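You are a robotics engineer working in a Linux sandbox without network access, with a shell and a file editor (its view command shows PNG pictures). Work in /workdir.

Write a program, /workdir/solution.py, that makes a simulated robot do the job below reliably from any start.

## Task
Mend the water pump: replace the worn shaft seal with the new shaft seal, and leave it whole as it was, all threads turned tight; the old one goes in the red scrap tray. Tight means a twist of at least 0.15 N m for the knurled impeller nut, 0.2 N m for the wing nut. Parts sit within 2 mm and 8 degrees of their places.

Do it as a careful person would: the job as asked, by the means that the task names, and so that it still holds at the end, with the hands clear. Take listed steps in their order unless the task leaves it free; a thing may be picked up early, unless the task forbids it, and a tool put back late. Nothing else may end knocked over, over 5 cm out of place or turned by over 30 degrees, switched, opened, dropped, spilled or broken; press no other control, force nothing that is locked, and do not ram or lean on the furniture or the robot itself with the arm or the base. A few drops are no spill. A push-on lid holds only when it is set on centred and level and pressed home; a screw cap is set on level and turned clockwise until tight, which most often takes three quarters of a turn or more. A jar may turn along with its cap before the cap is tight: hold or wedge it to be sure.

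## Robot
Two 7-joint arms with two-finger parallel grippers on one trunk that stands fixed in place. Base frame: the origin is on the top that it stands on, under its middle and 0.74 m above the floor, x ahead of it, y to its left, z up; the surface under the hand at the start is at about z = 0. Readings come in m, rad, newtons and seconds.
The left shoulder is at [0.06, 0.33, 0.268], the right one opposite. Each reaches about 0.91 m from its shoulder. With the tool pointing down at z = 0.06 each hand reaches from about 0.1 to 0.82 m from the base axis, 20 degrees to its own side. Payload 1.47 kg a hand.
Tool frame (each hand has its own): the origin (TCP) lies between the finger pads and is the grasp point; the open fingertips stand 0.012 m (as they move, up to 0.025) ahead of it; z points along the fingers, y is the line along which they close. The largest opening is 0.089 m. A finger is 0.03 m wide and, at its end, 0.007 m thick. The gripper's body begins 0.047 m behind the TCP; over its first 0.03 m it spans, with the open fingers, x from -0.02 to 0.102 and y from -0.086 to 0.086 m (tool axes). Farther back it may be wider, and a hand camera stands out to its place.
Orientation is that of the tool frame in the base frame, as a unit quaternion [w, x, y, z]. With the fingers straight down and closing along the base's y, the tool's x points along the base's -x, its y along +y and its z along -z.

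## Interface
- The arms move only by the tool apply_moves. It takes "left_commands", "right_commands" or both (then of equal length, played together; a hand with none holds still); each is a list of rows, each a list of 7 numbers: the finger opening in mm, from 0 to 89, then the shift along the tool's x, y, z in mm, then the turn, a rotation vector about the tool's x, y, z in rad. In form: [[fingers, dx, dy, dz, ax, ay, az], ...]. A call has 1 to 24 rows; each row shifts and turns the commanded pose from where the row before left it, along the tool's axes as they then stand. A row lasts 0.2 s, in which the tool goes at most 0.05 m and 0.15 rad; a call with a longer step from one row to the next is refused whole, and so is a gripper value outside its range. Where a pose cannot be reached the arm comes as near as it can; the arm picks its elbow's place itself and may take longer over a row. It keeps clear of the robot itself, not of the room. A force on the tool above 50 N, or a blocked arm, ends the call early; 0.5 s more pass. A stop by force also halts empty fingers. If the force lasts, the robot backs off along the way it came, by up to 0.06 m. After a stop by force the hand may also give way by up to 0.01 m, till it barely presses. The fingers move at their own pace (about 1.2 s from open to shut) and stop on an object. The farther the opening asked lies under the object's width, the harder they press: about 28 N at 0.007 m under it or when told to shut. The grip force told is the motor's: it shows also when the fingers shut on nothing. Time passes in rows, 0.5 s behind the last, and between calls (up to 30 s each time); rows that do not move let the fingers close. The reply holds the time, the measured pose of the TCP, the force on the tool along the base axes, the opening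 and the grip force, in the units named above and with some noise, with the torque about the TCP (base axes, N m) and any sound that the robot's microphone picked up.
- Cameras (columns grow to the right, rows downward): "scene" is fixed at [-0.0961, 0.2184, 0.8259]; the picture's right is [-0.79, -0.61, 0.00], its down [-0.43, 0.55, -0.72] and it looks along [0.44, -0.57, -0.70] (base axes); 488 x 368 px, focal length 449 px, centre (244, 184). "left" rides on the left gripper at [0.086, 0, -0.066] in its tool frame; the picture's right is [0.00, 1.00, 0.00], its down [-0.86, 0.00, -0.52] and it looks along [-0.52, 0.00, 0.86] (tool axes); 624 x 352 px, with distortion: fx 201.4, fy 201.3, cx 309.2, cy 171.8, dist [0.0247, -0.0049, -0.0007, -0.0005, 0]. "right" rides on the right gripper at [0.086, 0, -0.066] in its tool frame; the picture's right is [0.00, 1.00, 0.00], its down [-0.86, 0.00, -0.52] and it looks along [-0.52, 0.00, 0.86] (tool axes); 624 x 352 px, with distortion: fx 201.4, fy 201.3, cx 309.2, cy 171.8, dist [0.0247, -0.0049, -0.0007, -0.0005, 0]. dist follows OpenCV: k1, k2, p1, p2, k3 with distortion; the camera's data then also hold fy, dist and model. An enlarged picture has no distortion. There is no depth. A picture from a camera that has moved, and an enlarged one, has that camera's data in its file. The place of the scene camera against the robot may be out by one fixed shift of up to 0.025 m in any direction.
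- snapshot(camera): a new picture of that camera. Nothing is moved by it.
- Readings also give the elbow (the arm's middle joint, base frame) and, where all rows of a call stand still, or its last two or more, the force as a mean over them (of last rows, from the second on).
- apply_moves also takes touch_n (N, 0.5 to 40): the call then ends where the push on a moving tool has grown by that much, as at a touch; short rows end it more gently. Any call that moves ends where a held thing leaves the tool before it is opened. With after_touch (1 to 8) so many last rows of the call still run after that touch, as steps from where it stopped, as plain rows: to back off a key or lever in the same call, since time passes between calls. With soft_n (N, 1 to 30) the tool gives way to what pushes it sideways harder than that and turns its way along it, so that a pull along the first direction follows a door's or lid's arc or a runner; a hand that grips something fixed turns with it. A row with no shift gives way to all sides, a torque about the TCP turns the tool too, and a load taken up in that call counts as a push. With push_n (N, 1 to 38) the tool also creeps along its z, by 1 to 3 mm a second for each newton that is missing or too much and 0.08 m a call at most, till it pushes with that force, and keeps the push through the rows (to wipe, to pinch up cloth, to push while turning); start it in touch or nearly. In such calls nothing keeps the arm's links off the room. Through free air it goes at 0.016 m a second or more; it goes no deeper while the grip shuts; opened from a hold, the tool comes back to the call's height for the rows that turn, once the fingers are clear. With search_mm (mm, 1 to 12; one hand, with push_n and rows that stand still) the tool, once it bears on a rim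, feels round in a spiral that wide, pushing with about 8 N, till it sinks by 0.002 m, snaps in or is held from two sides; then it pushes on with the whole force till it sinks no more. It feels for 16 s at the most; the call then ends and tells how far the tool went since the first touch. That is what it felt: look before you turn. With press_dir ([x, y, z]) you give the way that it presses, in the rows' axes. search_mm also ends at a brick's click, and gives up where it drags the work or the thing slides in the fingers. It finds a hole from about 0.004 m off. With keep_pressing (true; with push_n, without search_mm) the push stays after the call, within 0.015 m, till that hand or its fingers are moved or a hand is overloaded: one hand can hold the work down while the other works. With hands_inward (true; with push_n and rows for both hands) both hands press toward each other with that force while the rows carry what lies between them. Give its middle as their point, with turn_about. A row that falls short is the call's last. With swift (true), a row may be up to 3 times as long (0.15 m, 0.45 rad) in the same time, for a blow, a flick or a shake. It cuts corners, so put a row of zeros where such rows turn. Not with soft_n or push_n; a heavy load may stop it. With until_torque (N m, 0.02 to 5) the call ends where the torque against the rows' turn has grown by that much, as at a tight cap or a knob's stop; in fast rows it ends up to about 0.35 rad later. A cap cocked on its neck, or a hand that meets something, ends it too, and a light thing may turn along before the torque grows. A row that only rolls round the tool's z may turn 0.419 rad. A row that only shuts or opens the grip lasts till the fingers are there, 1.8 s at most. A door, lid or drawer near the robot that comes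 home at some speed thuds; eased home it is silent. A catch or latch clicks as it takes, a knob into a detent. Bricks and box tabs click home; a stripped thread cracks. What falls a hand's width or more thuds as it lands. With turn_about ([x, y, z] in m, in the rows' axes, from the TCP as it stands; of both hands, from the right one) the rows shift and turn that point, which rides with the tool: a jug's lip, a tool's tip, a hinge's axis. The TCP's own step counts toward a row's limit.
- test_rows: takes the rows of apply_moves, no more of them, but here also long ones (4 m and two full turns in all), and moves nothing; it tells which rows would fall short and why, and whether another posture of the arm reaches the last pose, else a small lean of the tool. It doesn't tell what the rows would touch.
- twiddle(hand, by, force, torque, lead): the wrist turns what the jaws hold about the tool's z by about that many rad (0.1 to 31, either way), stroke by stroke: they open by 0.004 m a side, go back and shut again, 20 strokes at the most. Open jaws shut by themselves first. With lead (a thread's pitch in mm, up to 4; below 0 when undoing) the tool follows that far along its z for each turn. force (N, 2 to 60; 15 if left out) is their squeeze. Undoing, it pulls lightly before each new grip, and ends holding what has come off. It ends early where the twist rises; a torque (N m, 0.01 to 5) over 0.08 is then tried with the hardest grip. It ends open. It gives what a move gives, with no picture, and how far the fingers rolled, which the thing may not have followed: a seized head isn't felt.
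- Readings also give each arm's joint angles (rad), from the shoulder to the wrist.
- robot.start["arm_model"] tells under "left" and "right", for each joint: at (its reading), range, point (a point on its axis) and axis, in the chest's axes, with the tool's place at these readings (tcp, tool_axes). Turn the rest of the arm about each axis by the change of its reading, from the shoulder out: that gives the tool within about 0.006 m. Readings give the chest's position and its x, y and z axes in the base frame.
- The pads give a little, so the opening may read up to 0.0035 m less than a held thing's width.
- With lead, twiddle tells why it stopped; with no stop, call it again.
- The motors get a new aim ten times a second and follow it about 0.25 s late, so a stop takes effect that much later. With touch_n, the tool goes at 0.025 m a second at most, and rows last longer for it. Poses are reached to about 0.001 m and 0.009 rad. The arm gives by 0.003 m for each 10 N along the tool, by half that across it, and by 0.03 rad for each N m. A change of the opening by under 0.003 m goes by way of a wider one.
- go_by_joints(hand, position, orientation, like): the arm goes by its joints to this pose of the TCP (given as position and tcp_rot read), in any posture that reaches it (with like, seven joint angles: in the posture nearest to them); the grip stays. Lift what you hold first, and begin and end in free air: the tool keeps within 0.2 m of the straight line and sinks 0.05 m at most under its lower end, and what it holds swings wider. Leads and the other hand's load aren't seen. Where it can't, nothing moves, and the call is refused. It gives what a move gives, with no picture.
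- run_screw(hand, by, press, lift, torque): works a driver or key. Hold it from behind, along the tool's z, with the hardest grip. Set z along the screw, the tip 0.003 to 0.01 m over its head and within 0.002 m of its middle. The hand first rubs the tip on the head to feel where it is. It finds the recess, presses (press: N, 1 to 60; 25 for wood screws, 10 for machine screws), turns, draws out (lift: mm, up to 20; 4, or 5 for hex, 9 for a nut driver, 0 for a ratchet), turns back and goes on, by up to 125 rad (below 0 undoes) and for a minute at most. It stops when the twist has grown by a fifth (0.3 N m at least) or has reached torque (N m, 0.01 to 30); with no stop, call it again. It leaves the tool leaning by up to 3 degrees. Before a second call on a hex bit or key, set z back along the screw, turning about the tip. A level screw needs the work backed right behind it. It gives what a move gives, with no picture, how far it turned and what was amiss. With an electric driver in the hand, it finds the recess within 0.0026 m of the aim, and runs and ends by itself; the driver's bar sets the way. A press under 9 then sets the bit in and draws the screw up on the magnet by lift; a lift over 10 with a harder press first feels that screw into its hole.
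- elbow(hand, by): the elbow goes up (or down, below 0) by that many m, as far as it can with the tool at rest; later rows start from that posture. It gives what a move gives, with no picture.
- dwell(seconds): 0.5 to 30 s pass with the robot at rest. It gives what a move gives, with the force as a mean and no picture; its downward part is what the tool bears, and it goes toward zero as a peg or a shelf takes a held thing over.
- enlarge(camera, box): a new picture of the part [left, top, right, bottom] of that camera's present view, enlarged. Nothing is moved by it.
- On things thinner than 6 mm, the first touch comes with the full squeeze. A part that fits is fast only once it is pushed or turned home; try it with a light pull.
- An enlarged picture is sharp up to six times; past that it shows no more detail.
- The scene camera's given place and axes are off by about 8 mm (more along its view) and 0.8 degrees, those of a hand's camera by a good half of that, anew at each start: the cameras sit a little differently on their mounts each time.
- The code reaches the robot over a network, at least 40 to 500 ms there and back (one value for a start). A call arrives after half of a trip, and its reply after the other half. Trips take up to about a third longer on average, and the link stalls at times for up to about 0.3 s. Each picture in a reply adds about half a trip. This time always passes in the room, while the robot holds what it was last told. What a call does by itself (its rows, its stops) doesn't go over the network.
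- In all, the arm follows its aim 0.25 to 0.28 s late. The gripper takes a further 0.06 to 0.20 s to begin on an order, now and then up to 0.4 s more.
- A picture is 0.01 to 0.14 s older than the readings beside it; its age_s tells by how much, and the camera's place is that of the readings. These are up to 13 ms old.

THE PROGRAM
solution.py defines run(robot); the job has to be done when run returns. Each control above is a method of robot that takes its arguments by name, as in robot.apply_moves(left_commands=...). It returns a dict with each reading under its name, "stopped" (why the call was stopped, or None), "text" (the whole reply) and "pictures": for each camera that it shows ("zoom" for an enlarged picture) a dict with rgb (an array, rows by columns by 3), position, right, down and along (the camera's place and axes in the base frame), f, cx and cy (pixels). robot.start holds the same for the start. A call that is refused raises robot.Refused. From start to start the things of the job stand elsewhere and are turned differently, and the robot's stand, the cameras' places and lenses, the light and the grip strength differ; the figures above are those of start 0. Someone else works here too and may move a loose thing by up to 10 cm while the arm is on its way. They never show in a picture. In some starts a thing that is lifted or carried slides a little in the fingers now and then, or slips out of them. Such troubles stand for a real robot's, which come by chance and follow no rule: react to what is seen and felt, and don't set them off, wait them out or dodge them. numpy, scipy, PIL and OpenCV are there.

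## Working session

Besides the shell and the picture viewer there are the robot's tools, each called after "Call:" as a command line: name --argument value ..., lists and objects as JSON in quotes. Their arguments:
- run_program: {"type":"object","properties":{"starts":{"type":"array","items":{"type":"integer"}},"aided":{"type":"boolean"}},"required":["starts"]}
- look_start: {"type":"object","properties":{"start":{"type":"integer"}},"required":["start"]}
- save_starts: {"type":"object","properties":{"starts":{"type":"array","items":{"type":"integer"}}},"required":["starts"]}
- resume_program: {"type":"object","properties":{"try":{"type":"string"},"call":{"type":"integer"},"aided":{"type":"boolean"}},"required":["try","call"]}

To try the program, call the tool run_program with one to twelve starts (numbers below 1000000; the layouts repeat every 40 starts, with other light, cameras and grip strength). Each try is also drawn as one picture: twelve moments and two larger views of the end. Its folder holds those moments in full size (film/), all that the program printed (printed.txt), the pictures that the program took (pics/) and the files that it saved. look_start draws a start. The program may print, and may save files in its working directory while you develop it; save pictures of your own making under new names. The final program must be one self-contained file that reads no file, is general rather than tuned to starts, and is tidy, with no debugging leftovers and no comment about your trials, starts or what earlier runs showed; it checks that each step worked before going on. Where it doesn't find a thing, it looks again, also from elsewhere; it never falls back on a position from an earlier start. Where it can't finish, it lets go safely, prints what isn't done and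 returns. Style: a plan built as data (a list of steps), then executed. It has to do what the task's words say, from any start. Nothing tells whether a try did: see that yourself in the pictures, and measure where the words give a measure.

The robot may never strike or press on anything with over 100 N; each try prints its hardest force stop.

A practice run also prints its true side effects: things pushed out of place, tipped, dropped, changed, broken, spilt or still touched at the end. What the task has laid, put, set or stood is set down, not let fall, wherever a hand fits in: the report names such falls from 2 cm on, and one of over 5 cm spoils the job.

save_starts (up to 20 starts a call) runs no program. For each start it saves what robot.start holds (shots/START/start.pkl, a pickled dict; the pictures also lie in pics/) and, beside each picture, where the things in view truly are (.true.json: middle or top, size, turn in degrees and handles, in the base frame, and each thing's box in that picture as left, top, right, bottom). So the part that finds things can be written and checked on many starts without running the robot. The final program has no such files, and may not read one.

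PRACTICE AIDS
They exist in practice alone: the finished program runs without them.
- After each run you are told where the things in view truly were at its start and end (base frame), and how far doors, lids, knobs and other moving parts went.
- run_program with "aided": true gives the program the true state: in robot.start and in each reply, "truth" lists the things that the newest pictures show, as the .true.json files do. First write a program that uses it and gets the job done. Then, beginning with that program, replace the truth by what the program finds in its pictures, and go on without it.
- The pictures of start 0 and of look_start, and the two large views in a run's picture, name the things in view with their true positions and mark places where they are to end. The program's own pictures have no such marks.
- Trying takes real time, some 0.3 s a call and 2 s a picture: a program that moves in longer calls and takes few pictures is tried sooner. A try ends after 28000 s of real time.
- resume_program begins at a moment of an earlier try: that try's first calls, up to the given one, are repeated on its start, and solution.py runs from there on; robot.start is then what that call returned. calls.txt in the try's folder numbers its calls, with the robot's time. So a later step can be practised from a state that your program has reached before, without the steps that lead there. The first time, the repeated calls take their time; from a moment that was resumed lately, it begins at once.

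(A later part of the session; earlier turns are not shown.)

Call:
run_program --starts '[1,2,5,8,11,12,14,61,26,28,32,37]' --aided true

```text
start 1: the program ran to its end; ended at 1150 s after 557 calls; force stops 0; side effects: none; picture: runs/024_start1/film.png
truly, at the start (base frame, m): new shaft seal middle [0.303, -0.021, 0.006], turned -75.0 degrees; pump cover middle [0.203, -0.07, 0.116], turned -90.0 degrees; wing nut middle [0.203, -0.008, 0.12], turned -90.0 degrees; wing nut middle [0.203, -0.132, 0.12], turned -90.0 degrees; red scrap tray top [0.253, -0.206, 0.004], turned -2.0 degrees; leaflet middle [0.449, -0.033, 0.133], turned -95.0 degrees; scrap tray middle [0.253, -0.206, 0.016], turned -2.0 degrees; creased slot liner middle [0.287, -0.492, 0.039], turned -90.0 degrees; creased slot liner middle [0.241, -0.492, 0.039], turned -90.0 degrees; seal card middle [0.163, -0.24, 0.002], turned -90.0 degrees; creased slot liner middle [0.195, -0.492, 0.039], turned -90.0 degrees; water pump body middle [0.208, -0.07, 0.06], turned -90.0 degrees; creased slot liner middle [0.287, -0.548, 0.039], turned -90.0 degrees; creased slot liner middle [0.241, -0.548, 0.039], turned -90.0 degrees; creased slot liner middle [0.149, -0.492, 0.039], turned -90.0 degrees; liner rack middle [0.218, -0.52, 0.015], turned -90.0 degrees
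truly, at the end (base frame, m): new shaft seal middle [0.203, -0.07, 0.082], turned 105.0 degrees; brass impeller middle [0.203, -0.07, 0.096], turned -90.0 degrees; pump cover middle [0.203, -0.07, 0.116], turned -78.0 degrees; knurled impeller nut middle [0.203, -0.07, 0.11], turned 109.0 degrees; wing nut middle [0.203, -0.008, 0.12], turned -113.0 degrees; wing nut middle [0.203, -0.132, 0.12], turned -106.0 degrees; worn shaft seal middle [0.256, -0.203, 0.01], turned 178.0 degrees; red scrap tray top [0.253, -0.206, 0.004], turned -2.0 degrees; water pump body middle [0.207, -0.07, 0.06], turned -90.0 degrees; scrap tray middle [0.253, -0.206, 0.016], turned -2.0 degrees; seal card middle [0.163, -0.24, 0.002], turned -90.0 degrees; leaflet middle [0.449, -0.033, 0.133], turned -95.0 degrees; three-eared end shield middle [0.297, 0.385, 0.014], turned -90.0 degrees; leaflet middle [0.576, 0.57, 0.133], turned -90.0 degrees; creased slot liner middle [0.195, -0.492, 0.039], turned -90.0 degrees; ventilator frame middle [0.243, 0.57, 0.033], turned -90.0 degrees
[ WARN:0@132.361] global loadsave.cpp:1063 imwrite_ Unsupported depth image for selected encoder is fallbacked to CV_8U.
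Trouble: the cover does not go on.
The new seal is in, the pump is closed and tight, and the worn seal lies in the red tray.

start 2: the program ran to its end; ended at 1049 s after 519 calls; force stops 0; side effects: none; picture: runs/024_start2/film.png
truly, at the start (base frame, m): new shaft seal middle [0.332, -0.202, 0.006], turned 84.0 degrees; brass impeller middle [0.253, -0.12, 0.096], turned -90.0 degrees; pump cover middle [0.253, -0.12, 0.116], turned -90.0 degrees; knurled impeller nut middle [0.253, -0.12, 0.11], turned -90.0 degrees; wing nut middle [0.253, -0.058, 0.12], turned -90.0 degrees; wing nut middle [0.253, -0.182, 0.12], turned -90.0 degrees; red scrap tray top [0.252, -0.375, 0.004], turned -173.0 degrees; creased slot liner middle [0.337, -0.542, 0.039], turned -90.0 degrees; creased slot liner middle [0.337, -0.598, 0.039], turned -90.0 degrees; creased slot liner middle [0.291, -0.542, 0.039], turned -90.0 degrees; creased slot liner middle [0.291, -0.598, 0.039], turned -90.0 degrees; creased slot liner middle [0.245, -0.542, 0.039], turned -90.0 degrees; leaflet middle [0.558, -0.09, 0.133], turned -89.0 degrees; liner rack middle [0.268, -0.57, 0.015], turned -90.0 degrees; scrap tray middle [0.252, -0.375, 0.016], turned -173.0 degrees; water pump body middle [0.258, -0.12, 0.06], turned -90.0 degrees
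truly, at the end (base frame, m): new shaft seal middle [0.253, -0.12, 0.082], turned 85.0 degrees; brass impeller middle [0.253, -0.12, 0.096], turned -90.0 degrees; pump cover middle [0.253, -0.12, 0.116], turned -90.0 degrees; knurled impeller nut middle [0.253, -0.12, 0.11], turned 64.0 degrees; wing nut middle [0.253, -0.058, 0.12], turned -98.0 degrees; wing nut middle [0.253, -0.182, 0.12], turned 68.0 degrees; worn shaft seal middle [0.253, -0.373, 0.01], turned -173.0 degrees; red scrap tray top [0.252, -0.375, 0.004], turned -173.0 degrees; water pump body middle [0.257, -0.12, 0.06], turned -90.0 degrees; seal card middle [0.213, -0.29, 0.002], turned -90.0 degrees; scrap tray middle [0.252, -0.375, 0.016], turned -173.0 degrees; leaflet middle [0.558, -0.09, 0.133], turned -89.0 degrees; ventilator frame middle [0.293, 0.52, 0.033], turned -90.0 degrees; small wound stator middle [0.233, 0.365, 0.019], turned -90.0 degrees; three-eared end shield middle [0.347, 0.335, 0.014], turned -90.0 degrees; creased slot liner middle [0.245, -0.542, 0.039], turned -90.0 degrees
[ WARN:0@114.959] global loadsave.cpp:1063 imwrite_ Unsupported depth image for selected encoder is fallbacked to CV_8U.
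The new seal is in, the pump is closed and tight, and the worn seal lies in the red tray.

start 5: the program ran to its end; ended at 1078 s after 513 calls; force stops 0; side effects: none; picture: runs/024_start5/film.png
truly, at the start (base frame, m): new shaft seal middle [0.138, 0.021, 0.006], turned -100.0 degrees; pump cover middle [0.203, -0.07, 0.116], turned -90.0 degrees; wing nut middle [0.203, -0.008, 0.12], turned -90.0 degrees; wing nut middle [0.203, -0.132, 0.12], turned -90.0 degrees; red scrap tray top [0.265, -0.224, 0.004], turned -39.0 degrees; leaflet middle [0.522, -0.123, 0.133], turned -87.0 degrees; water pump body middle [0.208, -0.07, 0.06], turned -90.0 degrees; scrap tray middle [0.265, -0.224, 0.016], turned -39.0 degrees; creased slot liner middle [0.287, -0.492, 0.039], turned -90.0 degrees; creased slot liner middle [0.241, -0.492, 0.039], turned -90.0 degrees; seal card middle [0.163, -0.24, 0.002], turned -90.0 degrees; creased slot liner middle [0.287, -0.548, 0.039], turned -90.0 degrees; three-eared end shield middle [0.297, 0.385, 0.014], turned -90.0 degrees; creased slot liner middle [0.241, -0.548, 0.039], turned -90.0 degrees
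truly, at the end (base frame, m): brass impeller middle [0.203, -0.07, 0.096], turned -90.0 degrees; pump cover middle [0.203, -0.07, 0.116], turned -90.0 degrees; knurled impeller nut middle [0.203, -0.07, 0.11], turned 107.0 degrees; wing nut middle [0.203, -0.008, 0.12], turned -86.0 degrees; wing nut middle [0.203, -0.132, 0.12], turned -97.0 degrees; worn shaft seal middle [0.266, -0.223, 0.01], turned -39.0 degrees; red scrap tray top [0.265, -0.224, 0.004], turned -39.0 degrees; water pump body middle [0.207, -0.07, 0.06], turned -90.0 degrees; scrap tray middle [0.265, -0.224, 0.016], turned -39.0 degrees; seal card middle [0.163, -0.24, 0.002], turned -90.0 degrees; leaflet middle [0.522, -0.123, 0.133], turned -87.0 degrees; three-eared end shield middle [0.297, 0.385, 0.014], turned -90.0 degrees; leaflet middle [0.576, 0.57, 0.133], turned -90.0 degrees; ventilator frame middle [0.243, 0.57, 0.033], turned -90.0 degrees; creased slot liner middle [0.195, -0.492, 0.039], turned -90.0 degrees; creased slot liner middle [0.241, -0.492, 0.039], turned -90.0 degrees
[ WARN:0@120.185] global loadsave.cpp:1063 imwrite_ Unsupported depth image for selected encoder is fallbacked to CV_8U.
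The new seal is in, the pump is closed and tight, and the worn seal lies in the red tray.

start 8: the program ran to its end; ended at 1061 s after 538 calls; force stops 0; side effects: none; picture: runs/024_start8/film.png
truly, at the start (base frame, m): new shaft seal middle [0.293, -0.129, 0.006], turned -166.0 degrees; pump cover middle [0.203, -0.07, 0.116], turned -90.0 degrees; knurled impeller nut middle [0.203, -0.07, 0.11], turned -90.0 degrees; wing nut middle [0.203, -0.008, 0.12], turned -90.0 degrees; wing nut middle [0.203, -0.132, 0.12], turned -90.0 degrees; red scrap tray top [0.278, -0.27, 0.004], turned -90.0 degrees; leaflet middle [0.473, -0.004, 0.133], turned -101.0 degrees; scrap tray middle [0.278, -0.27, 0.016], turned -90.0 degrees; creased slot liner middle [0.287, -0.492, 0.039], turned -90.0 degrees; creased slot liner middle [0.241, -0.492, 0.039], turned -90.0 degrees; creased slot liner middle [0.195, -0.492, 0.039], turned -90.0 degrees; creased slot liner middle [0.287, -0.548, 0.039], turned -90.0 degrees; seal card middle [0.163, -0.24, 0.002], turned -90.0 degrees; creased slot liner middle [0.241, -0.548, 0.039], turned -90.0 degrees; water pump body middle [0.208, -0.07, 0.06], turned -90.0 degrees; creased slot liner middle [0.195, -0.548, 0.039], turned -90.0 degrees
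truly, at the end (base frame, m): new shaft seal middle [0.203, -0.07, 0.082], turned -169.0 degrees; brass impeller middle [0.203, -0.07, 0.096], turned -90.0 degrees; pump cover middle [0.203, -0.07, 0.116], turned -90.0 degrees; knurled impeller nut middle [0.203, -0.07, 0.11], turned 101.0 degrees; wing nut middle [0.203, -0.008, 0.12], turned -91.0 degrees; wing nut middle [0.203, -0.132, 0.12], turned -96.0 degrees; worn shaft seal middle [0.28, -0.27, 0.01], turned -90.0 degrees; red scrap tray top [0.278, -0.27, 0.004], turned -90.0 degrees; water pump body middle [0.208, -0.07, 0.06], turned -90.0 degrees; seal card middle [0.163, -0.24, 0.002], turned -90.0 degrees; scrap tray middle [0.278, -0.27, 0.016], turned -90.0 degrees; leaflet middle [0.473, -0.004, 0.133], turned -101.0 degrees; three-eared end shield middle [0.297, 0.385, 0.014], turned -90.0 degrees; small wound stator middle [0.183, 0.415, 0.019], turned -90.0 degrees; ventilator frame middle [0.243, 0.57, 0.033], turned -90.0 degrees; leaflet middle [0.576, 0.57, 0.133], turned -90.0 degrees
[ WARN:0@136.226] global loadsave.cpp:1063 imwrite_ Unsupported depth image for selected encoder is fallbacked to CV_8U.
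The new seal is in, the pump is closed and tight, and the worn seal lies in the red tray.

start 11: the program ran to its end; ended at 929 s after 524 calls; force stops 0; side effects: none; picture: runs/024_start11/film.png
truly, at the start (base frame, m): new shaft seal middle [0.122, -0.127, 0.006], turned -159.0 degrees; pump cover middle [0.203, -0.07, 0.116], turned -90.0 degrees; knurled impeller nut middle [0.203, -0.07, 0.11], turned -90.0 degrees; wing nut middle [0.203, -0.008, 0.12], turned -90.0 degrees; wing nut middle [0.203, -0.132, 0.12], turned -90.0 degrees; red scrap tray top [0.247, -0.231, 0.004], turned -90.0 degrees; leaflet middle [0.516, -0.15, 0.133], turned -79.0 degrees; water pump body middle [0.208, -0.07, 0.06], turned -90.0 degrees; creased slot liner middle [0.287, -0.492, 0.039], turned -90.0 degrees; creased slot liner middle [0.241, -0.492, 0.039], turned -90.0 degrees; scrap tray middle [0.247, -0.231, 0.016], turned -90.0 degrees; creased slot liner middle [0.287, -0.548, 0.039], turned -90.0 degrees; creased slot liner middle [0.241, -0.548, 0.039], turned -90.0 degrees; creased slot liner middle [0.195, -0.492, 0.039], turned -90.0 degrees; creased slot liner middle [0.195, -0.548, 0.039], turned -90.0 degrees; creased slot liner middle [0.149, -0.492, 0.039], turned -90.0 degrees
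truly, at the end (base frame, m): brass impeller middle [0.203, -0.07, 0.096], turned -82.0 degrees; pump cover middle [0.203, -0.069, 0.116], turned -90.0 degrees; knurled impeller nut middle [0.203, -0.07, 0.11], turned 105.0 degrees; wing nut middle [0.203, -0.008, 0.12], turned -87.0 degrees; wing nut middle [0.203, -0.132, 0.12], turned -97.0 degrees; worn shaft seal middle [0.248, -0.23, 0.01], turned -91.0 degrees; red scrap tray top [0.247, -0.231, 0.004], turned -90.0 degrees; water pump body middle [0.207, -0.07, 0.06], turned -90.0 degrees; scrap tray middle [0.247, -0.231, 0.016], turned -90.0 degrees; seal card middle [0.163, -0.24, 0.002], turned -90.0 degrees; leaflet middle [0.516, -0.15, 0.133], turned -79.0 degrees; three-eared end shield middle [0.297, 0.385, 0.014], turned -90.0 degrees; leaflet middle [0.576, 0.57, 0.133], turned -90.0 degrees; creased slot liner middle [0.195, -0.492, 0.039], turned -90.0 degrees; creased slot liner middle [0.241, -0.492, 0.039], turned -90.0 degrees; creased slot liner middle [0.149, -0.492, 0.039], turned -90.0 degrees
[ WARN:0@100.732] global loadsave.cpp:1063 imwrite_ Unsupported depth image for selected encoder is fallbacked to CV_8U.
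Trouble: stopped in row 4 (right hand): the held thing left the tool; the commanded pose is now the measured one.
The new seal is in, the pump is closed and tight, and the worn seal lies in the red tray.

start 12: the program ran to its end; ended at 1117 s after 565 calls; force stops 0; side effects: none; picture: runs/024_start12/film.png
truly, at the start (base frame, m): new shaft seal middle [0.164, -0.19, 0.006], turned -80.0 degrees; brass impeller middle [0.253, -0.12, 0.096], turned -90.0 degrees; pump cover middle [0.253, -0.12, 0.116], turned -90.0 degrees; knurled impeller nut middle [0.253, -0.12, 0.11], turned -90.0 degrees; wing nut middle [0.253, -0.058, 0.12], turned -90.0 degrees; wing nut middle [0.253, -0.182, 0.12], turned -90.0 degrees; red scrap tray top [0.328, -0.32, 0.004], turned -90.0 degrees; leaflet middle [0.582, -0.043, 0.133], turned -96.0 degrees; water pump body middle [0.258, -0.12, 0.06], turned -90.0 degrees; scrap tray middle [0.328, -0.32, 0.016], turned -90.0 degrees; creased slot liner middle [0.337, -0.542, 0.039], turned -90.0 degrees; creased slot liner middle [0.291, -0.542, 0.039], turned -90.0 degrees; creased slot liner middle [0.245, -0.542, 0.039], turned -90.0 degrees; creased slot liner middle [0.337, -0.598, 0.039], turned -90.0 degrees; creased slot liner middle [0.199, -0.542, 0.039], turned -90.0 degrees; creased slot liner middle [0.291, -0.598, 0.039], turned -90.0 degrees
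truly, at the end (base frame, m): brass impeller middle [0.253, -0.12, 0.096], turned -90.0 degrees; pump cover middle [0.253, -0.12, 0.116], turned -90.0 degrees; knurled impeller nut middle [0.253, -0.12, 0.11], turned 100.0 degrees; wing nut middle [0.253, -0.058, 0.12], turned -100.0 degrees; wing nut middle [0.253, -0.182, 0.12], turned 67.0 degrees; worn shaft seal middle [0.328, -0.321, 0.01], turned -90.0 degrees; red scrap tray top [0.328, -0.32, 0.004], turned -90.0 degrees; water pump body middle [0.257, -0.12, 0.06], turned -90.0 degrees; seal card middle [0.213, -0.29, 0.002], turned -90.0 degrees; scrap tray middle [0.328, -0.32, 0.016], turned -90.0 degrees; ventilator frame middle [0.293, 0.52, 0.033], turned -90.0 degrees; small wound stator middle [0.233, 0.365, 0.019], turned -90.0 degrees; three-eared end shield middle [0.347, 0.335, 0.014], turned -90.0 degrees; creased slot liner middle [0.245, -0.542, 0.039], turned -90.0 degrees; creased slot liner middle [0.291, -0.542, 0.039], turned -90.0 degrees; creased slot liner middle [0.199, -0.542, 0.039], turned -90.0 degrees
[ WARN:0@133.275] global loadsave.cpp:1063 imwrite_ Unsupported depth image for selected encoder is fallbacked to CV_8U.
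Trouble: the cover does not go on.
Trouble: stopped in row 1 (right hand): the held thing left the tool; the commanded pose is now the measured one.
The new seal is in, the pump is closed and tight, and the worn seal lies in the red tray.

start 14: the program ran to its end; ended at 961 s after 534 calls; force stops 0; side effects: none; picture: runs/024_start14/film.png
truly, at the start (base frame, m): new shaft seal middle [0.194, -0.181, 0.006], turned 33.0 degrees; brass impeller middle [0.203, -0.07, 0.096], turned -90.0 degrees; pump cover middle [0.203, -0.07, 0.116], turned -90.0 degrees; knurled impeller nut middle [0.203, -0.07, 0.11], turned -90.0 degrees; wing nut middle [0.203, -0.008, 0.12], turned -90.0 degrees; wing nut middle [0.203, -0.132, 0.12], turned -90.0 degrees; red scrap tray top [0.278, -0.27, 0.004], turned -90.0 degrees; creased slot liner middle [0.287, -0.492, 0.039], turned -90.0 degrees; creased slot liner middle [0.241, -0.492, 0.039], turned -90.0 degrees; water pump body middle [0.208, -0.07, 0.06], turned -90.0 degrees; leaflet middle [0.528, -0.026, 0.133], turned -82.0 degrees; creased slot liner middle [0.287, -0.548, 0.039], turned -90.0 degrees; creased slot liner middle [0.195, -0.492, 0.039], turned -90.0 degrees; creased slot liner middle [0.241, -0.548, 0.039], turned -90.0 degrees; scrap tray middle [0.278, -0.27, 0.016], turned -90.0 degrees; creased slot liner middle [0.195, -0.548, 0.039], turned -90.0 degrees
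truly, at the end (base frame, m): new shaft seal middle [0.203, -0.07, 0.082], turned 33.0 degrees; brass impeller middle [0.203, -0.069, 0.096], turned -88.0 degrees; pump cover middle [0.203, -0.07, 0.116], turned -90.0 degrees; knurled impeller nut middle [0.203, -0.07, 0.11], turned 107.0 degrees; wing nut middle [0.203, -0.008, 0.12], turned -87.0 degrees; wing nut middle [0.203, -0.132, 0.12], turned -97.0 degrees; worn shaft seal middle [0.28, -0.269, 0.01], turned -89.0 degrees; red scrap tray top [0.278, -0.27, 0.004], turned -90.0 degrees; water pump body middle [0.208, -0.07, 0.06], turned -90.0 degrees; seal card middle [0.166, -0.238, 0.002], turned -90.0 degrees; scrap tray middle [0.278, -0.27, 0.016], turned -90.0 degrees; three-eared end shield middle [0.297, 0.385, 0.014], turned -90.0 degrees; leaflet middle [0.528, -0.026, 0.133], turned -82.0 degrees; small wound stator middle [0.183, 0.415, 0.019], turned -90.0 degrees; leaflet middle [0.577, 0.57, 0.133], turned -90.0 degrees; ventilator frame middle [0.243, 0.57, 0.033], turned -90.0 degrees
[ WARN:0@137.300] global loadsave.cpp:1063 imwrite_ Unsupported depth image for selected encoder is fallbacked to CV_8U.
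The new seal is in, the pump is closed and tight, and the worn seal lies in the red tray.

start 61: the program ran to its end; ended at 1115 s after 664 calls; force stops 0; side effects: none; picture: runs/024_start61/film.png
truly, at the start (base frame, m): new shaft seal middle [0.288, -0.2, 0.006], turned -22.0 degrees; pump cover middle [0.253, -0.12, 0.116], turned -90.0 degrees; wing nut middle [0.253, -0.058, 0.12], turned -90.0 degrees; wing nut middle [0.253, -0.182, 0.12], turned -90.0 degrees; red scrap tray top [0.308, -0.285, 0.004], turned 13.0 degrees; leaflet middle [0.555, 0.018, 0.133], turned -86.0 degrees; creased slot liner middle [0.337, -0.542, 0.039], turned -90.0 degrees; creased slot liner middle [0.291, -0.542, 0.039], turned -90.0 degrees; creased slot liner middle [0.337, -0.598, 0.039], turned -90.0 degrees; creased slot liner middle [0.291, -0.598, 0.039], turned -90.0 degrees; creased slot liner middle [0.245, -0.542, 0.039], turned -90.0 degrees; creased slot liner middle [0.245, -0.598, 0.039], turned -90.0 degrees; water pump body middle [0.258, -0.12, 0.06], turned -90.0 degrees; creased slot liner middle [0.199, -0.542, 0.039], turned -90.0 degrees; liner rack middle [0.268, -0.57, 0.015], turned -90.0 degrees; creased slot liner middle [0.199, -0.598, 0.039], turned -90.0 degrees
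truly, at the end (base frame, m): brass impeller middle [0.253, -0.12, 0.096], turned -90.0 degrees; pump cover middle [0.253, -0.12, 0.116], turned -90.0 degrees; knurled impeller nut middle [0.253, -0.12, 0.11], turned 93.0 degrees; wing nut middle [0.253, -0.058, 0.12], turned -97.0 degrees; wing nut middle [0.253, -0.182, 0.12], turned 67.0 degrees; worn shaft seal middle [0.308, -0.286, 0.01], turned -167.0 degrees; red scrap tray top [0.308, -0.285, 0.004], turned 13.0 degrees; water pump body middle [0.257, -0.12, 0.06], turned -90.0 degrees; scrap tray middle [0.308, -0.285, 0.016], turned 13.0 degrees; seal card middle [0.213, -0.29, 0.002], turned -90.0 degrees; ventilator frame middle [0.293, 0.52, 0.033], turned -90.0 degrees; small wound stator middle [0.233, 0.365, 0.019], turned -90.0 degrees; three-eared end shield middle [0.347, 0.335, 0.014], turned -90.0 degrees; creased slot liner middle [0.245, -0.542, 0.039], turned -90.0 degrees; creased slot liner middle [0.291, -0.542, 0.039], turned -90.0 degrees; creased slot liner middle [0.199, -0.542, 0.039], turned -90.0 degrees
[ WARN:0@111.982] global loadsave.cpp:1063 imwrite_ Unsupported depth image for selected encoder is fallbacked to CV_8U.
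Trouble: stopped in row 11 (right hand): the held thing left the tool; the commanded pose is now the measured one.
Trouble: the new seal does not get to its place.
Trouble: stopped in row 10 (right hand): the held thing left the tool; the commanded pose is now the measured one.
Trouble: the knurled nut does not go on.
The new seal is in, the pump is closed and tight, and the worn seal lies in the red tray.

start 26: the program ran to its end; ended at 1015 s after 516 calls; force stops 0; side effects: none; picture: runs/024_start26/film.png
truly, at the start (base frame, m): new shaft seal middle [0.171, -0.175, 0.006], turned -107.0 degrees; brass impeller middle [0.203, -0.07, 0.096], turned -90.0 degrees; pump cover middle [0.203, -0.07, 0.116], turned -90.0 degrees; knurled impeller nut middle [0.203, -0.07, 0.11], turned -90.0 degrees; wing nut middle [0.203, -0.008, 0.12], turned -90.0 degrees; wing nut middle [0.203, -0.132, 0.12], turned -90.0 degrees; red scrap tray top [0.278, -0.27, 0.004], turned -90.0 degrees; creased slot liner middle [0.287, -0.492, 0.039], turned -90.0 degrees; creased slot liner middle [0.241, -0.492, 0.039], turned -90.0 degrees; creased slot liner middle [0.287, -0.548, 0.039], turned -90.0 degrees; creased slot liner middle [0.241, -0.548, 0.039], turned -90.0 degrees; creased slot liner middle [0.195, -0.492, 0.039], turned -90.0 degrees; water pump body middle [0.208, -0.07, 0.06], turned -90.0 degrees; creased slot liner middle [0.195, -0.548, 0.039], turned -90.0 degrees; creased slot liner middle [0.149, -0.492, 0.039], turned -90.0 degrees; leaflet middle [0.545, 0.004, 0.133], turned -87.0 degrees
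truly, at the end (base frame, m): new shaft seal middle [0.203, -0.071, 0.082], turned -107.0 degrees; brass impeller middle [0.203, -0.071, 0.096], turned -90.0 degrees; pump cover middle [0.203, -0.07, 0.116], turned -89.0 degrees; knurled impeller nut middle [0.203, -0.07, 0.11], turned 90.0 degrees; wing nut middle [0.203, -0.008, 0.12], turned -89.0 degrees; wing nut middle [0.203, -0.132, 0.12], turned -96.0 degrees; worn shaft seal middle [0.278, -0.269, 0.01], turned -91.0 degrees; red scrap tray top [0.278, -0.27, 0.004], turned -90.0 degrees; water pump body middle [0.207, -0.07, 0.06], turned -90.0 degrees; seal card middle [0.163, -0.24, 0.002], turned -90.0 degrees; scrap tray middle [0.278, -0.27, 0.016], turned -90.0 degrees; three-eared end shield middle [0.297, 0.385, 0.014], turned -90.0 degrees; small wound stator middle [0.183, 0.415, 0.019], turned -90.0 degrees; leaflet middle [0.576, 0.57, 0.133], turned -90.0 degrees; ventilator frame middle [0.243, 0.57, 0.033], turned -90.0 degrees; creased slot liner middle [0.195, -0.492, 0.039], turned -90.0 degrees
[ WARN:0@114.525] global loadsave.cpp:1063 imwrite_ Unsupported depth image for selected encoder is fallbacked to CV_8U.
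The new seal is in, the pump is closed and tight, and the worn seal lies in the red tray.

start 28: the program ran to its end; ended at 1157 s after 554 calls; force stops 0; side effects: none; picture: runs/024_start28/film.png
truly, at the start (base frame, m): new shaft seal middle [0.253, -0.161, 0.006], turned -126.0 degrees; brass impeller middle [0.203, -0.07, 0.096], turned -90.0 degrees; pump cover middle [0.203, -0.07, 0.116], turned -90.0 degrees; knurled impeller nut middle [0.203, -0.07, 0.11], turned -90.0 degrees; wing nut middle [0.203, -0.008, 0.12], turned -90.0 degrees; wing nut middle [0.203, -0.132, 0.12], turned -90.0 degrees; red scrap tray top [0.278, -0.27, 0.004], turned -90.0 degrees; creased slot liner middle [0.287, -0.492, 0.039], turned -90.0 degrees; creased slot liner middle [0.287, -0.548, 0.039], turned -90.0 degrees; leaflet middle [0.489, 0.001, 0.133], turned -89.0 degrees; creased slot liner middle [0.241, -0.492, 0.039], turned -90.0 degrees; creased slot liner middle [0.241, -0.548, 0.039], turned -90.0 degrees; water pump body middle [0.208, -0.07, 0.06], turned -90.0 degrees; leaflet middle [0.562, -0.705, 0.133], turned -90.0 degrees; creased slot liner middle [0.195, -0.492, 0.039], turned -90.0 degrees; creased slot liner middle [0.195, -0.548, 0.039], turned -90.0 degrees
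truly, at the end (base frame, m): new shaft seal middle [0.203, -0.07, 0.082], turned -126.0 degrees; brass impeller middle [0.203, -0.07, 0.096], turned -90.0 degrees; pump cover middle [0.203, -0.07, 0.116], turned -90.0 degrees; knurled impeller nut middle [0.203, -0.07, 0.11], turned 97.0 degrees; wing nut middle [0.203, -0.008, 0.12], turned -88.0 degrees; wing nut middle [0.203, -0.132, 0.12], turned -98.0 degrees; worn shaft seal middle [0.278, -0.265, 0.01], turned -90.0 degrees; red scrap tray top [0.278, -0.27, 0.004], turned -90.0 degrees; water pump body middle [0.207, -0.07, 0.06], turned -90.0 degrees; seal card middle [0.163, -0.24, 0.002], turned -90.0 degrees; scrap tray middle [0.278, -0.27, 0.016], turned -90.0 degrees; leaflet middle [0.489, 0.001, 0.133], turned -89.0 degrees; three-eared end shield middle [0.297, 0.385, 0.014], turned -90.0 degrees; leaflet middle [0.577, 0.57, 0.133], turned -90.0 degrees; ventilator frame middle [0.243, 0.57, 0.033], turned -90.0 degrees; small wound stator middle [0.183, 0.415, 0.019], turned -90.0 degrees
[ WARN:0@102.561] global loadsave.cpp:1063 imwrite_ Unsupported depth image for selected encoder is fallbacked to CV_8U.
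The new seal is in, the pump is closed and tight, and the worn seal lies in the red tray.

start 32: the program ran to its end; ended at 337 s after 190 calls; force stops 0; side effects: none; picture: runs/024_start32/film.png
truly, at the start (base frame, m): new shaft seal middle [0.153, -0.2, 0.006], turned -61.0 degrees; pump cover middle [0.253, -0.17, 0.116], turned -90.0 degrees; knurled impeller nut middle [0.253, -0.17, 0.11], turned -90.0 degrees; wing nut middle [0.253, -0.108, 0.12], turned -90.0 degrees; wing nut middle [0.253, -0.232, 0.12], turned -90.0 degrees; red scrap tray top [0.313, -0.374, 0.004], turned 29.0 degrees; creased slot liner middle [0.337, -0.592, 0.039], turned -90.0 degrees; creased slot liner middle [0.291, -0.592, 0.039], turned -90.0 degrees; scrap tray middle [0.313, -0.374, 0.016], turned 29.0 degrees; creased slot liner middle [0.337, -0.648, 0.039], turned -90.0 degrees; water pump body middle [0.258, -0.17, 0.06], turned -90.0 degrees; creased slot liner middle [0.245, -0.592, 0.039], turned -90.0 degrees; creased slot liner middle [0.291, -0.648, 0.039], turned -90.0 degrees; creased slot liner middle [0.199, -0.592, 0.039], turned -90.0 degrees; liner rack middle [0.268, -0.62, 0.015], turned -90.0 degrees; leaflet middle [0.558, -0.184, 0.133], turned -99.0 degrees
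truly, at the end (base frame, m): new shaft seal middle [0.153, -0.2, 0.006], turned -61.0 degrees; pump cover middle [0.248, -0.151, 0.116], turned -67.0 degrees; knurled impeller nut middle [0.248, -0.151, 0.11], turned -67.0 degrees; wing nut middle [0.224, -0.094, 0.126], turned -57.0 degrees; wing nut middle [0.272, -0.208, 0.12], turned -67.0 degrees; red scrap tray top [0.313, -0.374, 0.004], turned 29.0 degrees; water pump body middle [0.252, -0.149, 0.06], turned -67.0 degrees; seal card middle [0.213, -0.34, 0.002], turned -90.0 degrees; scrap tray middle [0.313, -0.374, 0.016], turned 29.0 degrees; leaflet middle [0.558, -0.184, 0.133], turned -99.0 degrees; fuse cover middle [0.238, 0.225, 0.015], turned -90.0 degrees; ventilator frame middle [0.293, 0.47, 0.033], turned -90.0 degrees; small wound stator middle [0.233, 0.315, 0.019], turned -90.0 degrees
[ WARN:0@102.560] global loadsave.cpp:1063 imwrite_ Unsupported depth image for selected encoder is fallbacked to CV_8U.
Trouble: stopped in row 7 (right hand): the held thing left the tool; the commanded pose is now the measured one.
Trouble: stopped in row 6 (right hand): the held thing left the tool; the commanded pose is now the measured one.
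Trouble: stopped in row 8 (right hand): the held thing left the tool; the commanded pose is now the measured one.
Trouble: stopped in row 6 (right hand): the held thing left the tool; the commanded pose is now the measured one.
Trouble: stopped in row 7 (right hand): the held thing left the tool; the commanded pose is now the measured one.
Trouble: stopped in row 7 (right hand): the held thing left the tool; the commanded pose is now the measured one.
Not done: take off the first wing nut; take off the second wing nut; take off the cover; take off the knurled nut; take off the impeller; put the worn seal in the red tray; fit the new seal; fit the impeller; screw the knurled nut on tight; fit the cover; screw the first wing nut on tight; screw the second wing nut on tight; take the hand clear.

start 37: the program ran to its end; ended at 1062 s after 594 calls; force stops 0; side effects: none; picture: runs/024_start37/film.png
truly, at the start (base frame, m): new shaft seal middle [0.129, 0.007, 0.006], turned 117.0 degrees; pump cover middle [0.203, -0.07, 0.116], turned -90.0 degrees; knurled impeller nut middle [0.203, -0.07, 0.11], turned -90.0 degrees; wing nut middle [0.203, -0.008, 0.12], turned -90.0 degrees; wing nut middle [0.203, -0.132, 0.12], turned -90.0 degrees; red scrap tray top [0.278, -0.27, 0.004], turned -90.0 degrees; leaflet middle [0.524, -0.165, 0.133], turned -81.0 degrees; scrap tray middle [0.278, -0.27, 0.016], turned -90.0 degrees; creased slot liner middle [0.287, -0.492, 0.039], turned -90.0 degrees; creased slot liner middle [0.241, -0.492, 0.039], turned -90.0 degrees; creased slot liner middle [0.195, -0.492, 0.039], turned -90.0 degrees; creased slot liner middle [0.287, -0.548, 0.039], turned -90.0 degrees; creased slot liner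 middle [0.241, -0.548, 0.039], turned -90.0 degrees; seal card middle [0.163, -0.24, 0.002], turned -90.0 degrees; water pump body middle [0.208, -0.07, 0.06], turned -90.0 degrees; creased slot liner middle [0.195, -0.548, 0.039], turned -90.0 degrees
truly, at the end (base frame, m): brass impeller middle [0.197, -0.059, 0.096], turned -89.0 degrees; pump cover middle [0.197, -0.059, 0.116], turned -89.0 degrees; knurled impeller nut middle [0.197, -0.06, 0.11], turned 93.0 degrees; wing nut middle [0.195, 0.002, 0.12], turned 80.0 degrees; wing nut middle [0.198, -0.122, 0.12], turned -94.0 degrees; worn shaft seal middle [0.28, -0.268, 0.01], turned -79.0 degrees; red scrap tray top [0.278, -0.27, 0.004], turned -90.0 degrees; water pump body middle [0.201, -0.059, 0.06], turned -89.0 degrees; seal card middle [0.163, -0.24, 0.002], turned -90.0 degrees; scrap tray middle [0.278, -0.27, 0.016], turned -90.0 degrees; leaflet middle [0.524, -0.165, 0.133], turned -81.0 degrees; three-eared end shield middle [0.297, 0.385, 0.014], turned -90.0 degrees; small wound stator middle [0.183, 0.415, 0.019], turned -90.0 degrees; leaflet middle [0.576, 0.57, 0.133], turned -90.0 degrees; ventilator frame middle [0.243, 0.57, 0.033], turned -90.0 degrees; creased slot liner middle [0.195, -0.492, 0.039], turned -90.0 degrees
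[ WARN:0@107.599] global loadsave.cpp:1063 imwrite_ Unsupported depth image for selected encoder is fallbacked to CV_8U.
Trouble: stopped in row 7 (right hand): the held thing left the tool; the commanded pose is now the measured one.
Trouble: stopped in row 8 (right hand): the held thing left the tool; the commanded pose is now the measured one.
Trouble: stopped in row 7 (right hand): the held thing left the tool; the commanded pose is now the measured one.
The new seal is in, the pump is closed and tight, and the worn seal lies in the red tray.
```

```bash
cd /workdir; L=runs/024_start32/log.txt; n=$(grep -n TROUBLE $L | head -1 | cut -d: -f1); sed -n "$((n-22)),$((n+42))p" $L | cut -c1-175
```

```text
 124.8        #56 apply 9  p [252.9, -107.5, 150.5] y-41 l0.2 F [0.7, 0.4, 0.6] T -0.03 w42.8 g0 J3 0.5 J7 1.3 
 126.8        #57 apply 2  p [252.8, -107.9, 149.7] y-41 l0.3 F [1.1, 2.8, -1.0] T -0.02 w3.1 g25 J3 0.5 J7 1.3 
 129.3        #58 apply 8 push_=3 p [253.2, -108.3, 150.2] y139 l0.2 F [2.6, 3.1, -0.7] T -0.04 w3.1 g26 J3 -0.1 J7 -1.5 
 129.3     < turn 3.140 False turns 4.53
 132.7        #59 apply 9  p [252.7, -108.7, 150.3] y-41 l0.3 F [-0.1, 0.6, 0.3] T -0.03 w42.8 g0 J3 0.5 J7 1.3 
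 134.6        #60 apply 2  p [252.8, -107.8, 150.0] y-41 l0.4 F [-1.2, -0.3, -0.1] T -0.01 w3.3 g26 J3 0.6 J7 1.3 
 137.2        #61 apply 8 push_=3 p [252.7, -108.1, 150.7] y139 l0.4 F [1.2, 0.7, -2.9] T -0.04 w3.3 g25 J3 -0.1 J7 -1.5 
 137.2     < turn 3.140 False turns 5.03
 140.7        #62 apply 9  p [253.0, -107.9, 153.0] y-41 l0.5 F [0.3, -0.5, -0.3] T -0.02 w42.9 g0 J3 0.6 J7 1.3 
 142.6        #63 apply 2  p [253.3, -108.2, 150.5] y-40 l0.0 F [0.8, 0.4, 1.2] T 0.01 w3.6 g26 J3 0.6 J7 1.3 
 145.2        #64 apply 8 push_=3 p [252.8, -108.1, 151.2] y139 l0.3 F [0.9, 0.4, -2.9] T 0.02 w3.6 g25 J3 -0.1 J7 -1.6 
 145.2     < turn 3.138 False turns 5.53
 148.3        #65 apply 9  p [253.7, -108.1, 151.4] y-41 l0.4 F [0.5, -0.7, -0.5] T 0.02 w42.8 g0 J3 0.6 J7 1.3 
 150.2        #66 apply 2  p [252.5, -107.5, 151.5] y-40 l0.3 F [-1.6, -0.6, 0.0] T -0.03 w3.0 g25 J3 0.6 J7 1.3 
 152.8        #67 apply 8 push_=3 p [253.1, -107.2, 155.0] y139 l0.3 F [0.4, -0.2, -0.9] T 0.01 w3.0 g25 J3 -0.0 J7 -1.5 
 152.8     < turn 3.136 False turns 6.00
 152.8     > comes_off 4
 154.2        #68 apply 3 push_=4 p [252.6, -107.9, 158.6] y140 l0.3 F [-0.1, 0.3, -0.4] T -0.04 w3.0 g25 J3 -0.0 J7 -1.6 
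 154.2     < comes_off False
 157.3        #69 apply 9  p [253.9, -107.8, 158.8] y-41 l0.2 F [0.5, 0.1, -0.6] T -0.01 w42.6 g0 J3 0.6 J7 1.3 
 159.2        #70 apply 2  p [252.7, -108.0, 151.6] y-40 l0.3 F [1.3, 2.3, -0.5] T 0.0 w3.2 g26 J3 0.6 J7 1.2 
 161.5        #71 apply 8 push_=3 p [252.1, -108.0, 160.3] y81 l0.3 F [-1.3, 1.0, -0.1] T 0.0 w0.0 g18 J3 0.2 J7 -0.6 stopped in row 7 : the held thing left the tool; 
 161.5      !! TROUBLE stopped in row 7 (right hand): the held thing left the tool; the commanded pose is now the measured one
 161.5  > recover
 162.4     #72 apply 1  p [252.1, -108.0, 160.3] y81 l0.3 F [-0.4, 0.2, 0.5] T 0.02 w0.0 g18 J3 0.2 J7 -0.6 
 164.1     #73 apply 1  p [252.4, -107.5, 160.5] y81 l0.2 F [-0.1, -0.6, -0.8] T 0.0 w43.3 g0 J3 0.2 J7 -0.6 
 165.6     #74 apply 4  p [251.9, -106.2, 205.0] y81 l0.3 F [0.3, -0.2, 0.4] T 0.0 w43.3 g0 J3 0.1 J7 -0.6 
 165.6  > follow first wing nut dict
 165.6   > lift_off first wing nut
 165.6    > grip_on_pump first wing nut 1.571
 165.6     > see_on_pump first wing nut 1.571 0.003
 165.6      > travel S([252.8, -108.0, 183.5] y-41 t0)
 169.8         #75 apply 17  p [252.7, -107.5, 183.8] y-41 l0.2 F [-0.1, -0.4, -0.8] T -0.01 w43.3 g0 J3 0.6 J7 1.2 
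 169.8      < spot first wing nut near [252.8, -108.0, 116.0] False [252.8, -108.0, 110.0] yaw -49.9 TRUE [243.0, -106.0, 126.0] foot 116 yaw -72.0 tilt 0  pic 14
 169.8      > find_pump_again
 169.8        > travel S([237.5, -182.8, 270.0] y40 t0)
 173.3           #77 apply 11  p [236.9, -182.8, 270.0] y40 l0.3 F [-0.5, 0.4, 0.7] T 0.01 w43.3 g0 J3 0.1 J7 -0.1 
 173.3        > travel S([251.3, -167.6, 200.0] y112 t0)
 176.9           #79 apply 10  p [251.3, -167.5, 199.6] y112 l0.1 F [-1.0, 0.3, -0.7] T 0.04 w43.3 g0 J3 -0.2 J7 -1.1 
 176.9        > travel S([251.3, -167.6, 200.0] y-31 t0)
 182.8           #81 apply 19  p [249.8, -167.6, 198.7] y-31 l0.0 F [-0.5, -0.9, 0.6] T -0.01 w43.3 g0 J3 0.4 J7 1.0 
 182.8      < find_pump_again True
 182.8      > travel S([243.5, -105.7, 183.5] y7 t0)
 186.5         #83 apply 6  p [244.2, -106.1, 182.1] y7 l0.2 F [0.2, -0.7, -0.6] T 0.01 w43.3 g0 J3 0.4 J7 0.6 
 186.5      < spot first wing nut near [243.5, -105.7, 116.0] True [243.0, -105.8, 116.0] yaw -31.0 TRUE [243.0, -106.0, 126.0] foot 116 yaw -72.0 tilt 0 tint -0.12 match [0.3
 186.5     < see_on_pump True
 186.5     > close_on first wing nut S([243.5, -105.7, 151.5] y-31 t0)
 188.8        #85 apply 6  p [244.0, -106.6, 170.8] y-31 l0.2 F [0.0, 0.1, -1.5] T -0.04 w43.3 g0 J3 0.5 J7 1.1 
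 189.7        #86 apply 1  p [243.6, -104.9, 170.9] y-31 l0.4 F [-0.5, 0.1, -0.3] T 0.0 w43.3 g0 J3 0.5 J7 1.1 
 191.5        #87 apply 5 touch=6 p [242.3, -104.5, 150.4] y-31 l0.4 F [0.4, 0.5, 0.0] T 0.0 w43.3 g0 J3 0.5 J7 1.1 
 193.5        #88 apply 2  p [243.6, -105.9, 151.4] y-32 l0.1 F [-2.1, -3.1, 0.1] T -0.03 w3.3 g25 J3 0.5 J7 1.1 
 193.5     < hold [-0.3, -0.0, 35.4] gap 3.3
 193.5    < grip_on_pump True
 193.5    > unscrew first wing nut
 195.5        #89 apply 8 push_=3 p [245.1, -103.1, 160.4] y66 l0.7 F [-0.7, -0.2, -0.6] T -0.02 w0.1 g22 J3 0.2 J7 -0.4 stopped in row 6 : the held thing left the tool; 
 195.5      !! TROUBLE stopped in row 6 (right hand): the held thing left the tool; the commanded pose is now the measured one
 195.5  > recover
 196.5     #90 apply 1  p [244.7, -103.3, 160.3] y66 l0.7 F [0.7, 1.3, 0.2] T 0.04 w0.1 g22 J3 0.2 J7 -0.4 
 198.2     #91 apply 1  p [245.2, -103.8, 160.7] y66 l0.7 F [0.6, -0.6, -0.5] T -0.02 w43.0 g0 J3 0.2 J7 -0.4 
 199.7     #92 apply 4  p [243.2, -103.5, 205.7] y66 l0.3 F [-0.7, 0.5, 0.0] T 0.0 w43.0 g0 J3 0.2 J7 -0.4 
 199.7  > follow first wing nut dict
 199.7   > lift_off first wing nut
 199.7    > grip_on_pump first wing nut 1.571
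 199.7     > see_on_pump first wing nut 1.571 0.003
 199.7      > travel S([243.5, -105.7, 183.5] y-39 t0)
```

```bash
cd /workdir && L=runs/024_start1/log.txt; n=$(grep -n TROUBLE $L | head -1 | cut -d: -f1); grep -nE "spot cover|close_on cover" $L | cut -c1-200; sed -n "$((n-24)),$((n+2))p" $L | cut -c1-250; n=$(grep -n "> insert cover" $L | tail -1 | cut -d: -f1);  sed -n "$((n)),$((n+28))p" $L | cut -c1-220
```

```text
204: 306.9      < spot cover near [203.0, -69.9, 96.0] True [203.5, -70.2, 96.0] yaw 0.5 TRUE [203.0, -70.0, 116.0] foot 96 yaw -90.0 tilt 0 tint 0.68 match [0.94 0.81 0.73] pic 17
206: 306.9     > close_on cover S([203.0, -69.9, 142.0] y0 t0)
227: 328.4     < spot cover near [252.1, 204.4, 0.0] True [251.8, 204.3, 0.0] yaw 70.6 TRUE [252.0, 204.0, 20.0] foot 0 yaw -20.0 tilt 0 tint 0.58 match [0.93 0.59 0.86] pic 18
559: 726.4    < spot cover near [251.8, 204.3, 0.0] True [251.7, 204.5, 0.0] yaw 70.5 TRUE [252.0, 204.0, 20.0] foot 0 yaw -20.0 tilt 0 tint 0.58 match [0.93 0.58 0.88] pic 37
560: 726.4    > close_on cover S([251.7, 204.5, 46.0] y70 t0)
602: 789.6     < spot cover near [252.4, 204.8, 0.0] True [252.2, 204.2, 0.0] yaw 101.8 TRUE [252.0, 204.0, 20.0] foot 0 yaw 12.0 tilt 0 tint 0.60 match [0.87 0.52 0.85] pic 39
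608: 793.1    < spot cover near [252.2, 204.2, 0.0] True [252.2, 204.3, 0.0] yaw 101.8 TRUE [252.0, 204.0, 20.0] foot 0 yaw 12.0 tilt 0 tint 0.61 match [0.9  0.57 0.87] pic 40
609: 793.1    > close_on cover S([252.2, 204.3, 46.0] y99 t0)
643: 852.8     < spot cover near [203.0, -69.9, 96.0] True [203.5, -70.4, 96.0] yaw 12.5 TRUE [203.0, -70.0, 116.0] foot 96 yaw -78.0 tilt 0 tint 0.70 match [0.94 0.8  0.68] pic 42
 729.2       #341 apply 1  p [251.7, 204.3, 67.0] y70 l0.0 F [-1.2, -0.3, -0.2] T -0.03 w53.6 g0 J3 0.5 J7 0.2 
 731.0       #342 apply 5 touch=6 p [252.6, 205.9, 46.5] y70 l0.0 F [0.1, -0.5, -0.8] T -0.02 w53.6 g0 J3 0.5 J7 0.3 
 733.0       #343 apply 2  p [251.9, 204.2, 45.7] y70 l0.1 F [-0.2, -0.5, 0.5] T -0.03 w39.9 g28 J3 0.5 J7 0.3 
 733.0    < hold [0.3, -0.0, 45.7] gap 39.9
 733.0    > lift cover 0.045
 736.0       #344 apply 11 touch=14 p [250.9, 204.2, 93.0] y70 l0.1 F [-0.4, -0.4, -4.3] T -0.01 w39.9 g28 J3 0.5 J7 0.2 
 736.0   > insert cover
 736.0     > travel S([153.1, -73.3, 200.0] y13 t0)
 738.4        #345 apply 3  p [250.3, 201.3, 199.5] y70 l0.1 F [0.0, -0.3, -3.2] T -0.01 w39.9 g28 J3 0.6 J7 0.2 
 741.2        #346 apply 10  p [151.6, -71.9, 198.1] y13 l0.3 F [-0.8, 0.1, -4.3] T 0.01 w39.9 g27 J3 0.5 J7 0.7 
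 741.2    > pump_stands
 741.2    < pump_stands True
 741.2    > travel S([202.7, -69.9, 181.7] y-0 t0)
 743.1       #348 apply 3  p [199.7, -68.7, 179.9] y0 l0.2 F [-0.2, 0.3, -2.6] T -0.02 w39.9 g28 J3 0.5 J7 0.8 
 744.1      #349 apply 1  p [203.5, -70.0, 182.3] y0 l0.1 F [0.6, -0.2, -4.7] T 0.01 w39.9 g28 J3 0.5 J7 0.8 
 745.5      #350 apply 3 touch=3 p [204.6, -70.1, 170.5] y-0 l0.4 F [0.5, 0.1, -4.0] T 0.01 w39.9 g28 J3 0.5 J7 0.8 
 746.4      #351 apply 1  p [202.9, -70.6, 169.0] y0 l0.2 F [0.4, -0.5, -4.4] T 0.01 w39.9 g28 J3 0.5 J7 0.8 
 748.3      #352 apply 9 touch=3 p [203.0, -70.8, 157.2] y-0 l0.3 F [-0.4, 0.8, -4.5] T -0.01 w39.9 g27 J3 0.5 J7 0.8 stopped in row 6 : the force on the tool changed by as much as was asked
 750.4      #353 apply 7 touch=8 p [203.6, -69.6, 146.8] y-0 l0.4 F [-0.8, -0.6, -1.3] T 0.02 w39.9 g28 J3 0.5 J7 0.8 stopped in row 6 : the force on the tool changed by as much as was asked
 761.5      #354 apply 8 push_=10 searc=4 p [203.5, -70.4, 145.9] y-0 l0.0 F [0.0, 1.7, -2.9] T 0.06 w39.9 g28 J3 0.5 J7 0.8 the right tool went since the first touch: [-0.0002, -0.0009, -0.0009] | stopped in row 8 : it sank and bears again, or is he
 762.7      #355 apply 3 touch=8 p [203.5, -70.3, 145.6] y-0 l0.1 F [-0.5, 0.2, -2.4] T 0.01 w39.9 g27 J3 0.5 J7 0.8 stopped in row 3 : the force on the tool changed by as much as was asked
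 767.4      #356 apply 8 push_=10 searc=4 p [202.6, -70.2, 145.5] y-1 l0.5 F [0.3, -0.8, -2.1] T 0.09 w39.9 g27 J3 0.5 J7 0.8 the right tool went since the first touch: [-0.001, -0.0002, -0.0002] | stopped in row 8 : it sank and bears again, or is he
 768.7      #357 apply 3 touch=8 p [202.6, -69.9, 145.5] y-1 l0.5 F [-0.8, -0.1, -3.3] T 0.01 w39.9 g28 J3 0.5 J7 0.8 stopped in row 3 : the force on the tool changed by as much as was asked
 773.9      #358 apply 8 push_=10 searc=4 p [203.1, -70.5, 144.9] y-1 l0.4 F [-0.2, 0.7, -1.4] T -0.06 w39.9 g28 J3 0.5 J7 0.8 the right tool went since the first touch: [0.0008, -0.0008, -0.0003] | stopped in row 8 : it sank and bears again, or is h
 773.9    !! TROUBLE the cover does not go on
 773.9  > recover
 774.8     #359 apply 1  p [203.4, -70.4, 144.9] y-1 l0.4 F [-0.4, 0.2, -2.8] T 0.03 w39.9 g28 J3 0.5 J7 0.8 
 803.0   > insert cover
 803.0     > travel S([153.1, -73.3, 200.0] y13 t0)
 804.8        #376 apply 3  p [252.0, 203.3, 198.9] y99 l0.3 F [-0.1, -0.1, -3.2] T 0.02 w40.2 g27 J3 0.6 J7 -0.3 
 808.0        #377 apply 12  p [152.8, -77.0, 199.2] y13 l0.5 F [0.1, -0.5, -4.0] T 0.04 w39.5 g26 J3 0.5 J7 0.6 
 808.0    > pump_stands
 808.0    < pump_stands True
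 808.0    > travel S([202.1, -69.9, 181.4] y-3 t0)
 810.0       #379 apply 3  p [202.2, -69.1, 182.1] y-3 l0.4 F [-0.5, -0.3, -4.1] T 0.01 w39.5 g27 J3 0.6 J7 0.8 
 811.0      #380 apply 1  p [200.9, -69.7, 180.9] y-3 l0.3 F [0.2, -0.4, -4.7] T 0.01 w39.5 g28 J3 0.6 J7 0.8 
 812.4      #381 apply 3 touch=3 p [200.3, -71.1, 169.2] y-3 l0.3 F [-0.3, 1.0, -4.1] T 0.01 w39.5 g27 J3 0.6 J7 0.8 
 813.3      #382 apply 1  p [201.9, -69.6, 169.3] y-3 l0.3 F [0.5, -0.8, -3.9] T 0.0 w39.5 g27 J3 0.6 J7 0.8 
 814.9      #383 apply 9 touch=3 p [201.8, -70.7, 161.4] y-3 l0.2 F [-0.4, -0.5, -4.0] T -0.01 w39.5 g27 J3 0.6 J7 0.8 stopped in row 4 : the force on the tool changed by as much as was asked
 816.3      #384 apply 9 touch=8 p [203.4, -70.2, 160.8] y-3 l0.3 F [-0.6, -1.0, -3.1] T -0.02 w39.5 g27 J3 0.6 J7 0.8 stopped in row 3 : the force on the tool changed by as much as was asked
 827.0      #385 apply 8 push_=10 searc=4 p [205.8, -70.6, 152.9] y-2 l5.4 F [1.0, -0.9, -2.1] T 0.06 w39.2 g26 J3 0.5 J7 0.7 the right tool went since the first touch: [0.0022, -0.0009, -0.0079] | stopped in row 8 : it 
 828.2      #386 apply 6 touch=8 p [206.4, -68.8, 155.5] y-2 l2.6 F [1.4, 0.6, -4.6] T 0.02 w39.2 g26 J3 0.6 J7 0.7 stopped in row 3 : the force on the tool changed by as much as was asked
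 835.4      #387 apply 8 push_=10 searc=4 p [203.4, -71.4, 144.1] y-0 l2.8 F [-0.8, -1.3, -0.1] T -0.05 w39.2 g26 J3 0.6 J7 0.7 the right tool went since the first touch: [-0.0033, -0.0028, -0.0106] | stopped in row 8 : 
 836.7      #388 apply 3 touch=8 p [203.7, -69.8, 143.9] y-0 l1.9 F [-0.6, -0.7, -3.4] T 0.03 w39.2 g26 J3 0.6 J7 0.7 stopped in row 3 : the force on the tool changed by as much as was asked
 845.8      #389 apply 8 push_=10 searc=4 p [203.4, -70.6, 142.2] y0 l1.9 F [1.2, 1.4, -2.3] T -0.01 w39.2 g26 J3 0.6 J7 0.7 the right tool went since the first touch: [-0.0003, -0.0008, -0.0018] | stopped in row 8 : it 
 845.8   > secure cover
 847.8      #390 apply 6 push_=14 p [203.7, -70.3, 141.2] y0 l1.6 F [-0.5, -2.8, 9.6] T -0.08 w39.2 g26 J3 0.6 J7 0.7 
 847.8    > let_go loose [203.0, -69.9, 96.0]
 850.0       #391 apply 1  p [203.6, -70.5, 141.2] y0 l1.7 F [-0.1, -0.3, 0.1] T 0.0 w53.8 g0 J3 0.6 J7 0.7 
 851.6       #392 apply 4  p [203.6, -69.0, 179.3] y0 l1.7 F [-0.6, -1.2, -0.2] T -0.02 w53.8 g0 J3 0.5 J7 0.7 
 851.6    > see_on_pump cover 1.058 0.002
 851.6     > travel S([203.0, -69.9, 174.0] y1 t0)
 852.8        #393 apply 2  p [203.5, -69.4, 167.9] y0 l0.2 F [0.2, -0.3, 0.4] T -0.02 w53.8 g0 J3 0.6 J7 0.7 
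 852.8     < spot cover near [203.0, -69.9, 96.0] True [203.5, -70.4, 96.0] yaw 12.5 TRUE [203.0, -70.0, 116.0] foot 96 yaw -78.0 tilt 0 tint 0.70 match [0.94 0.8  0.68] pic 42
 852.8    < see_on_pump True
 852.8  > follow first wing nut dict
```

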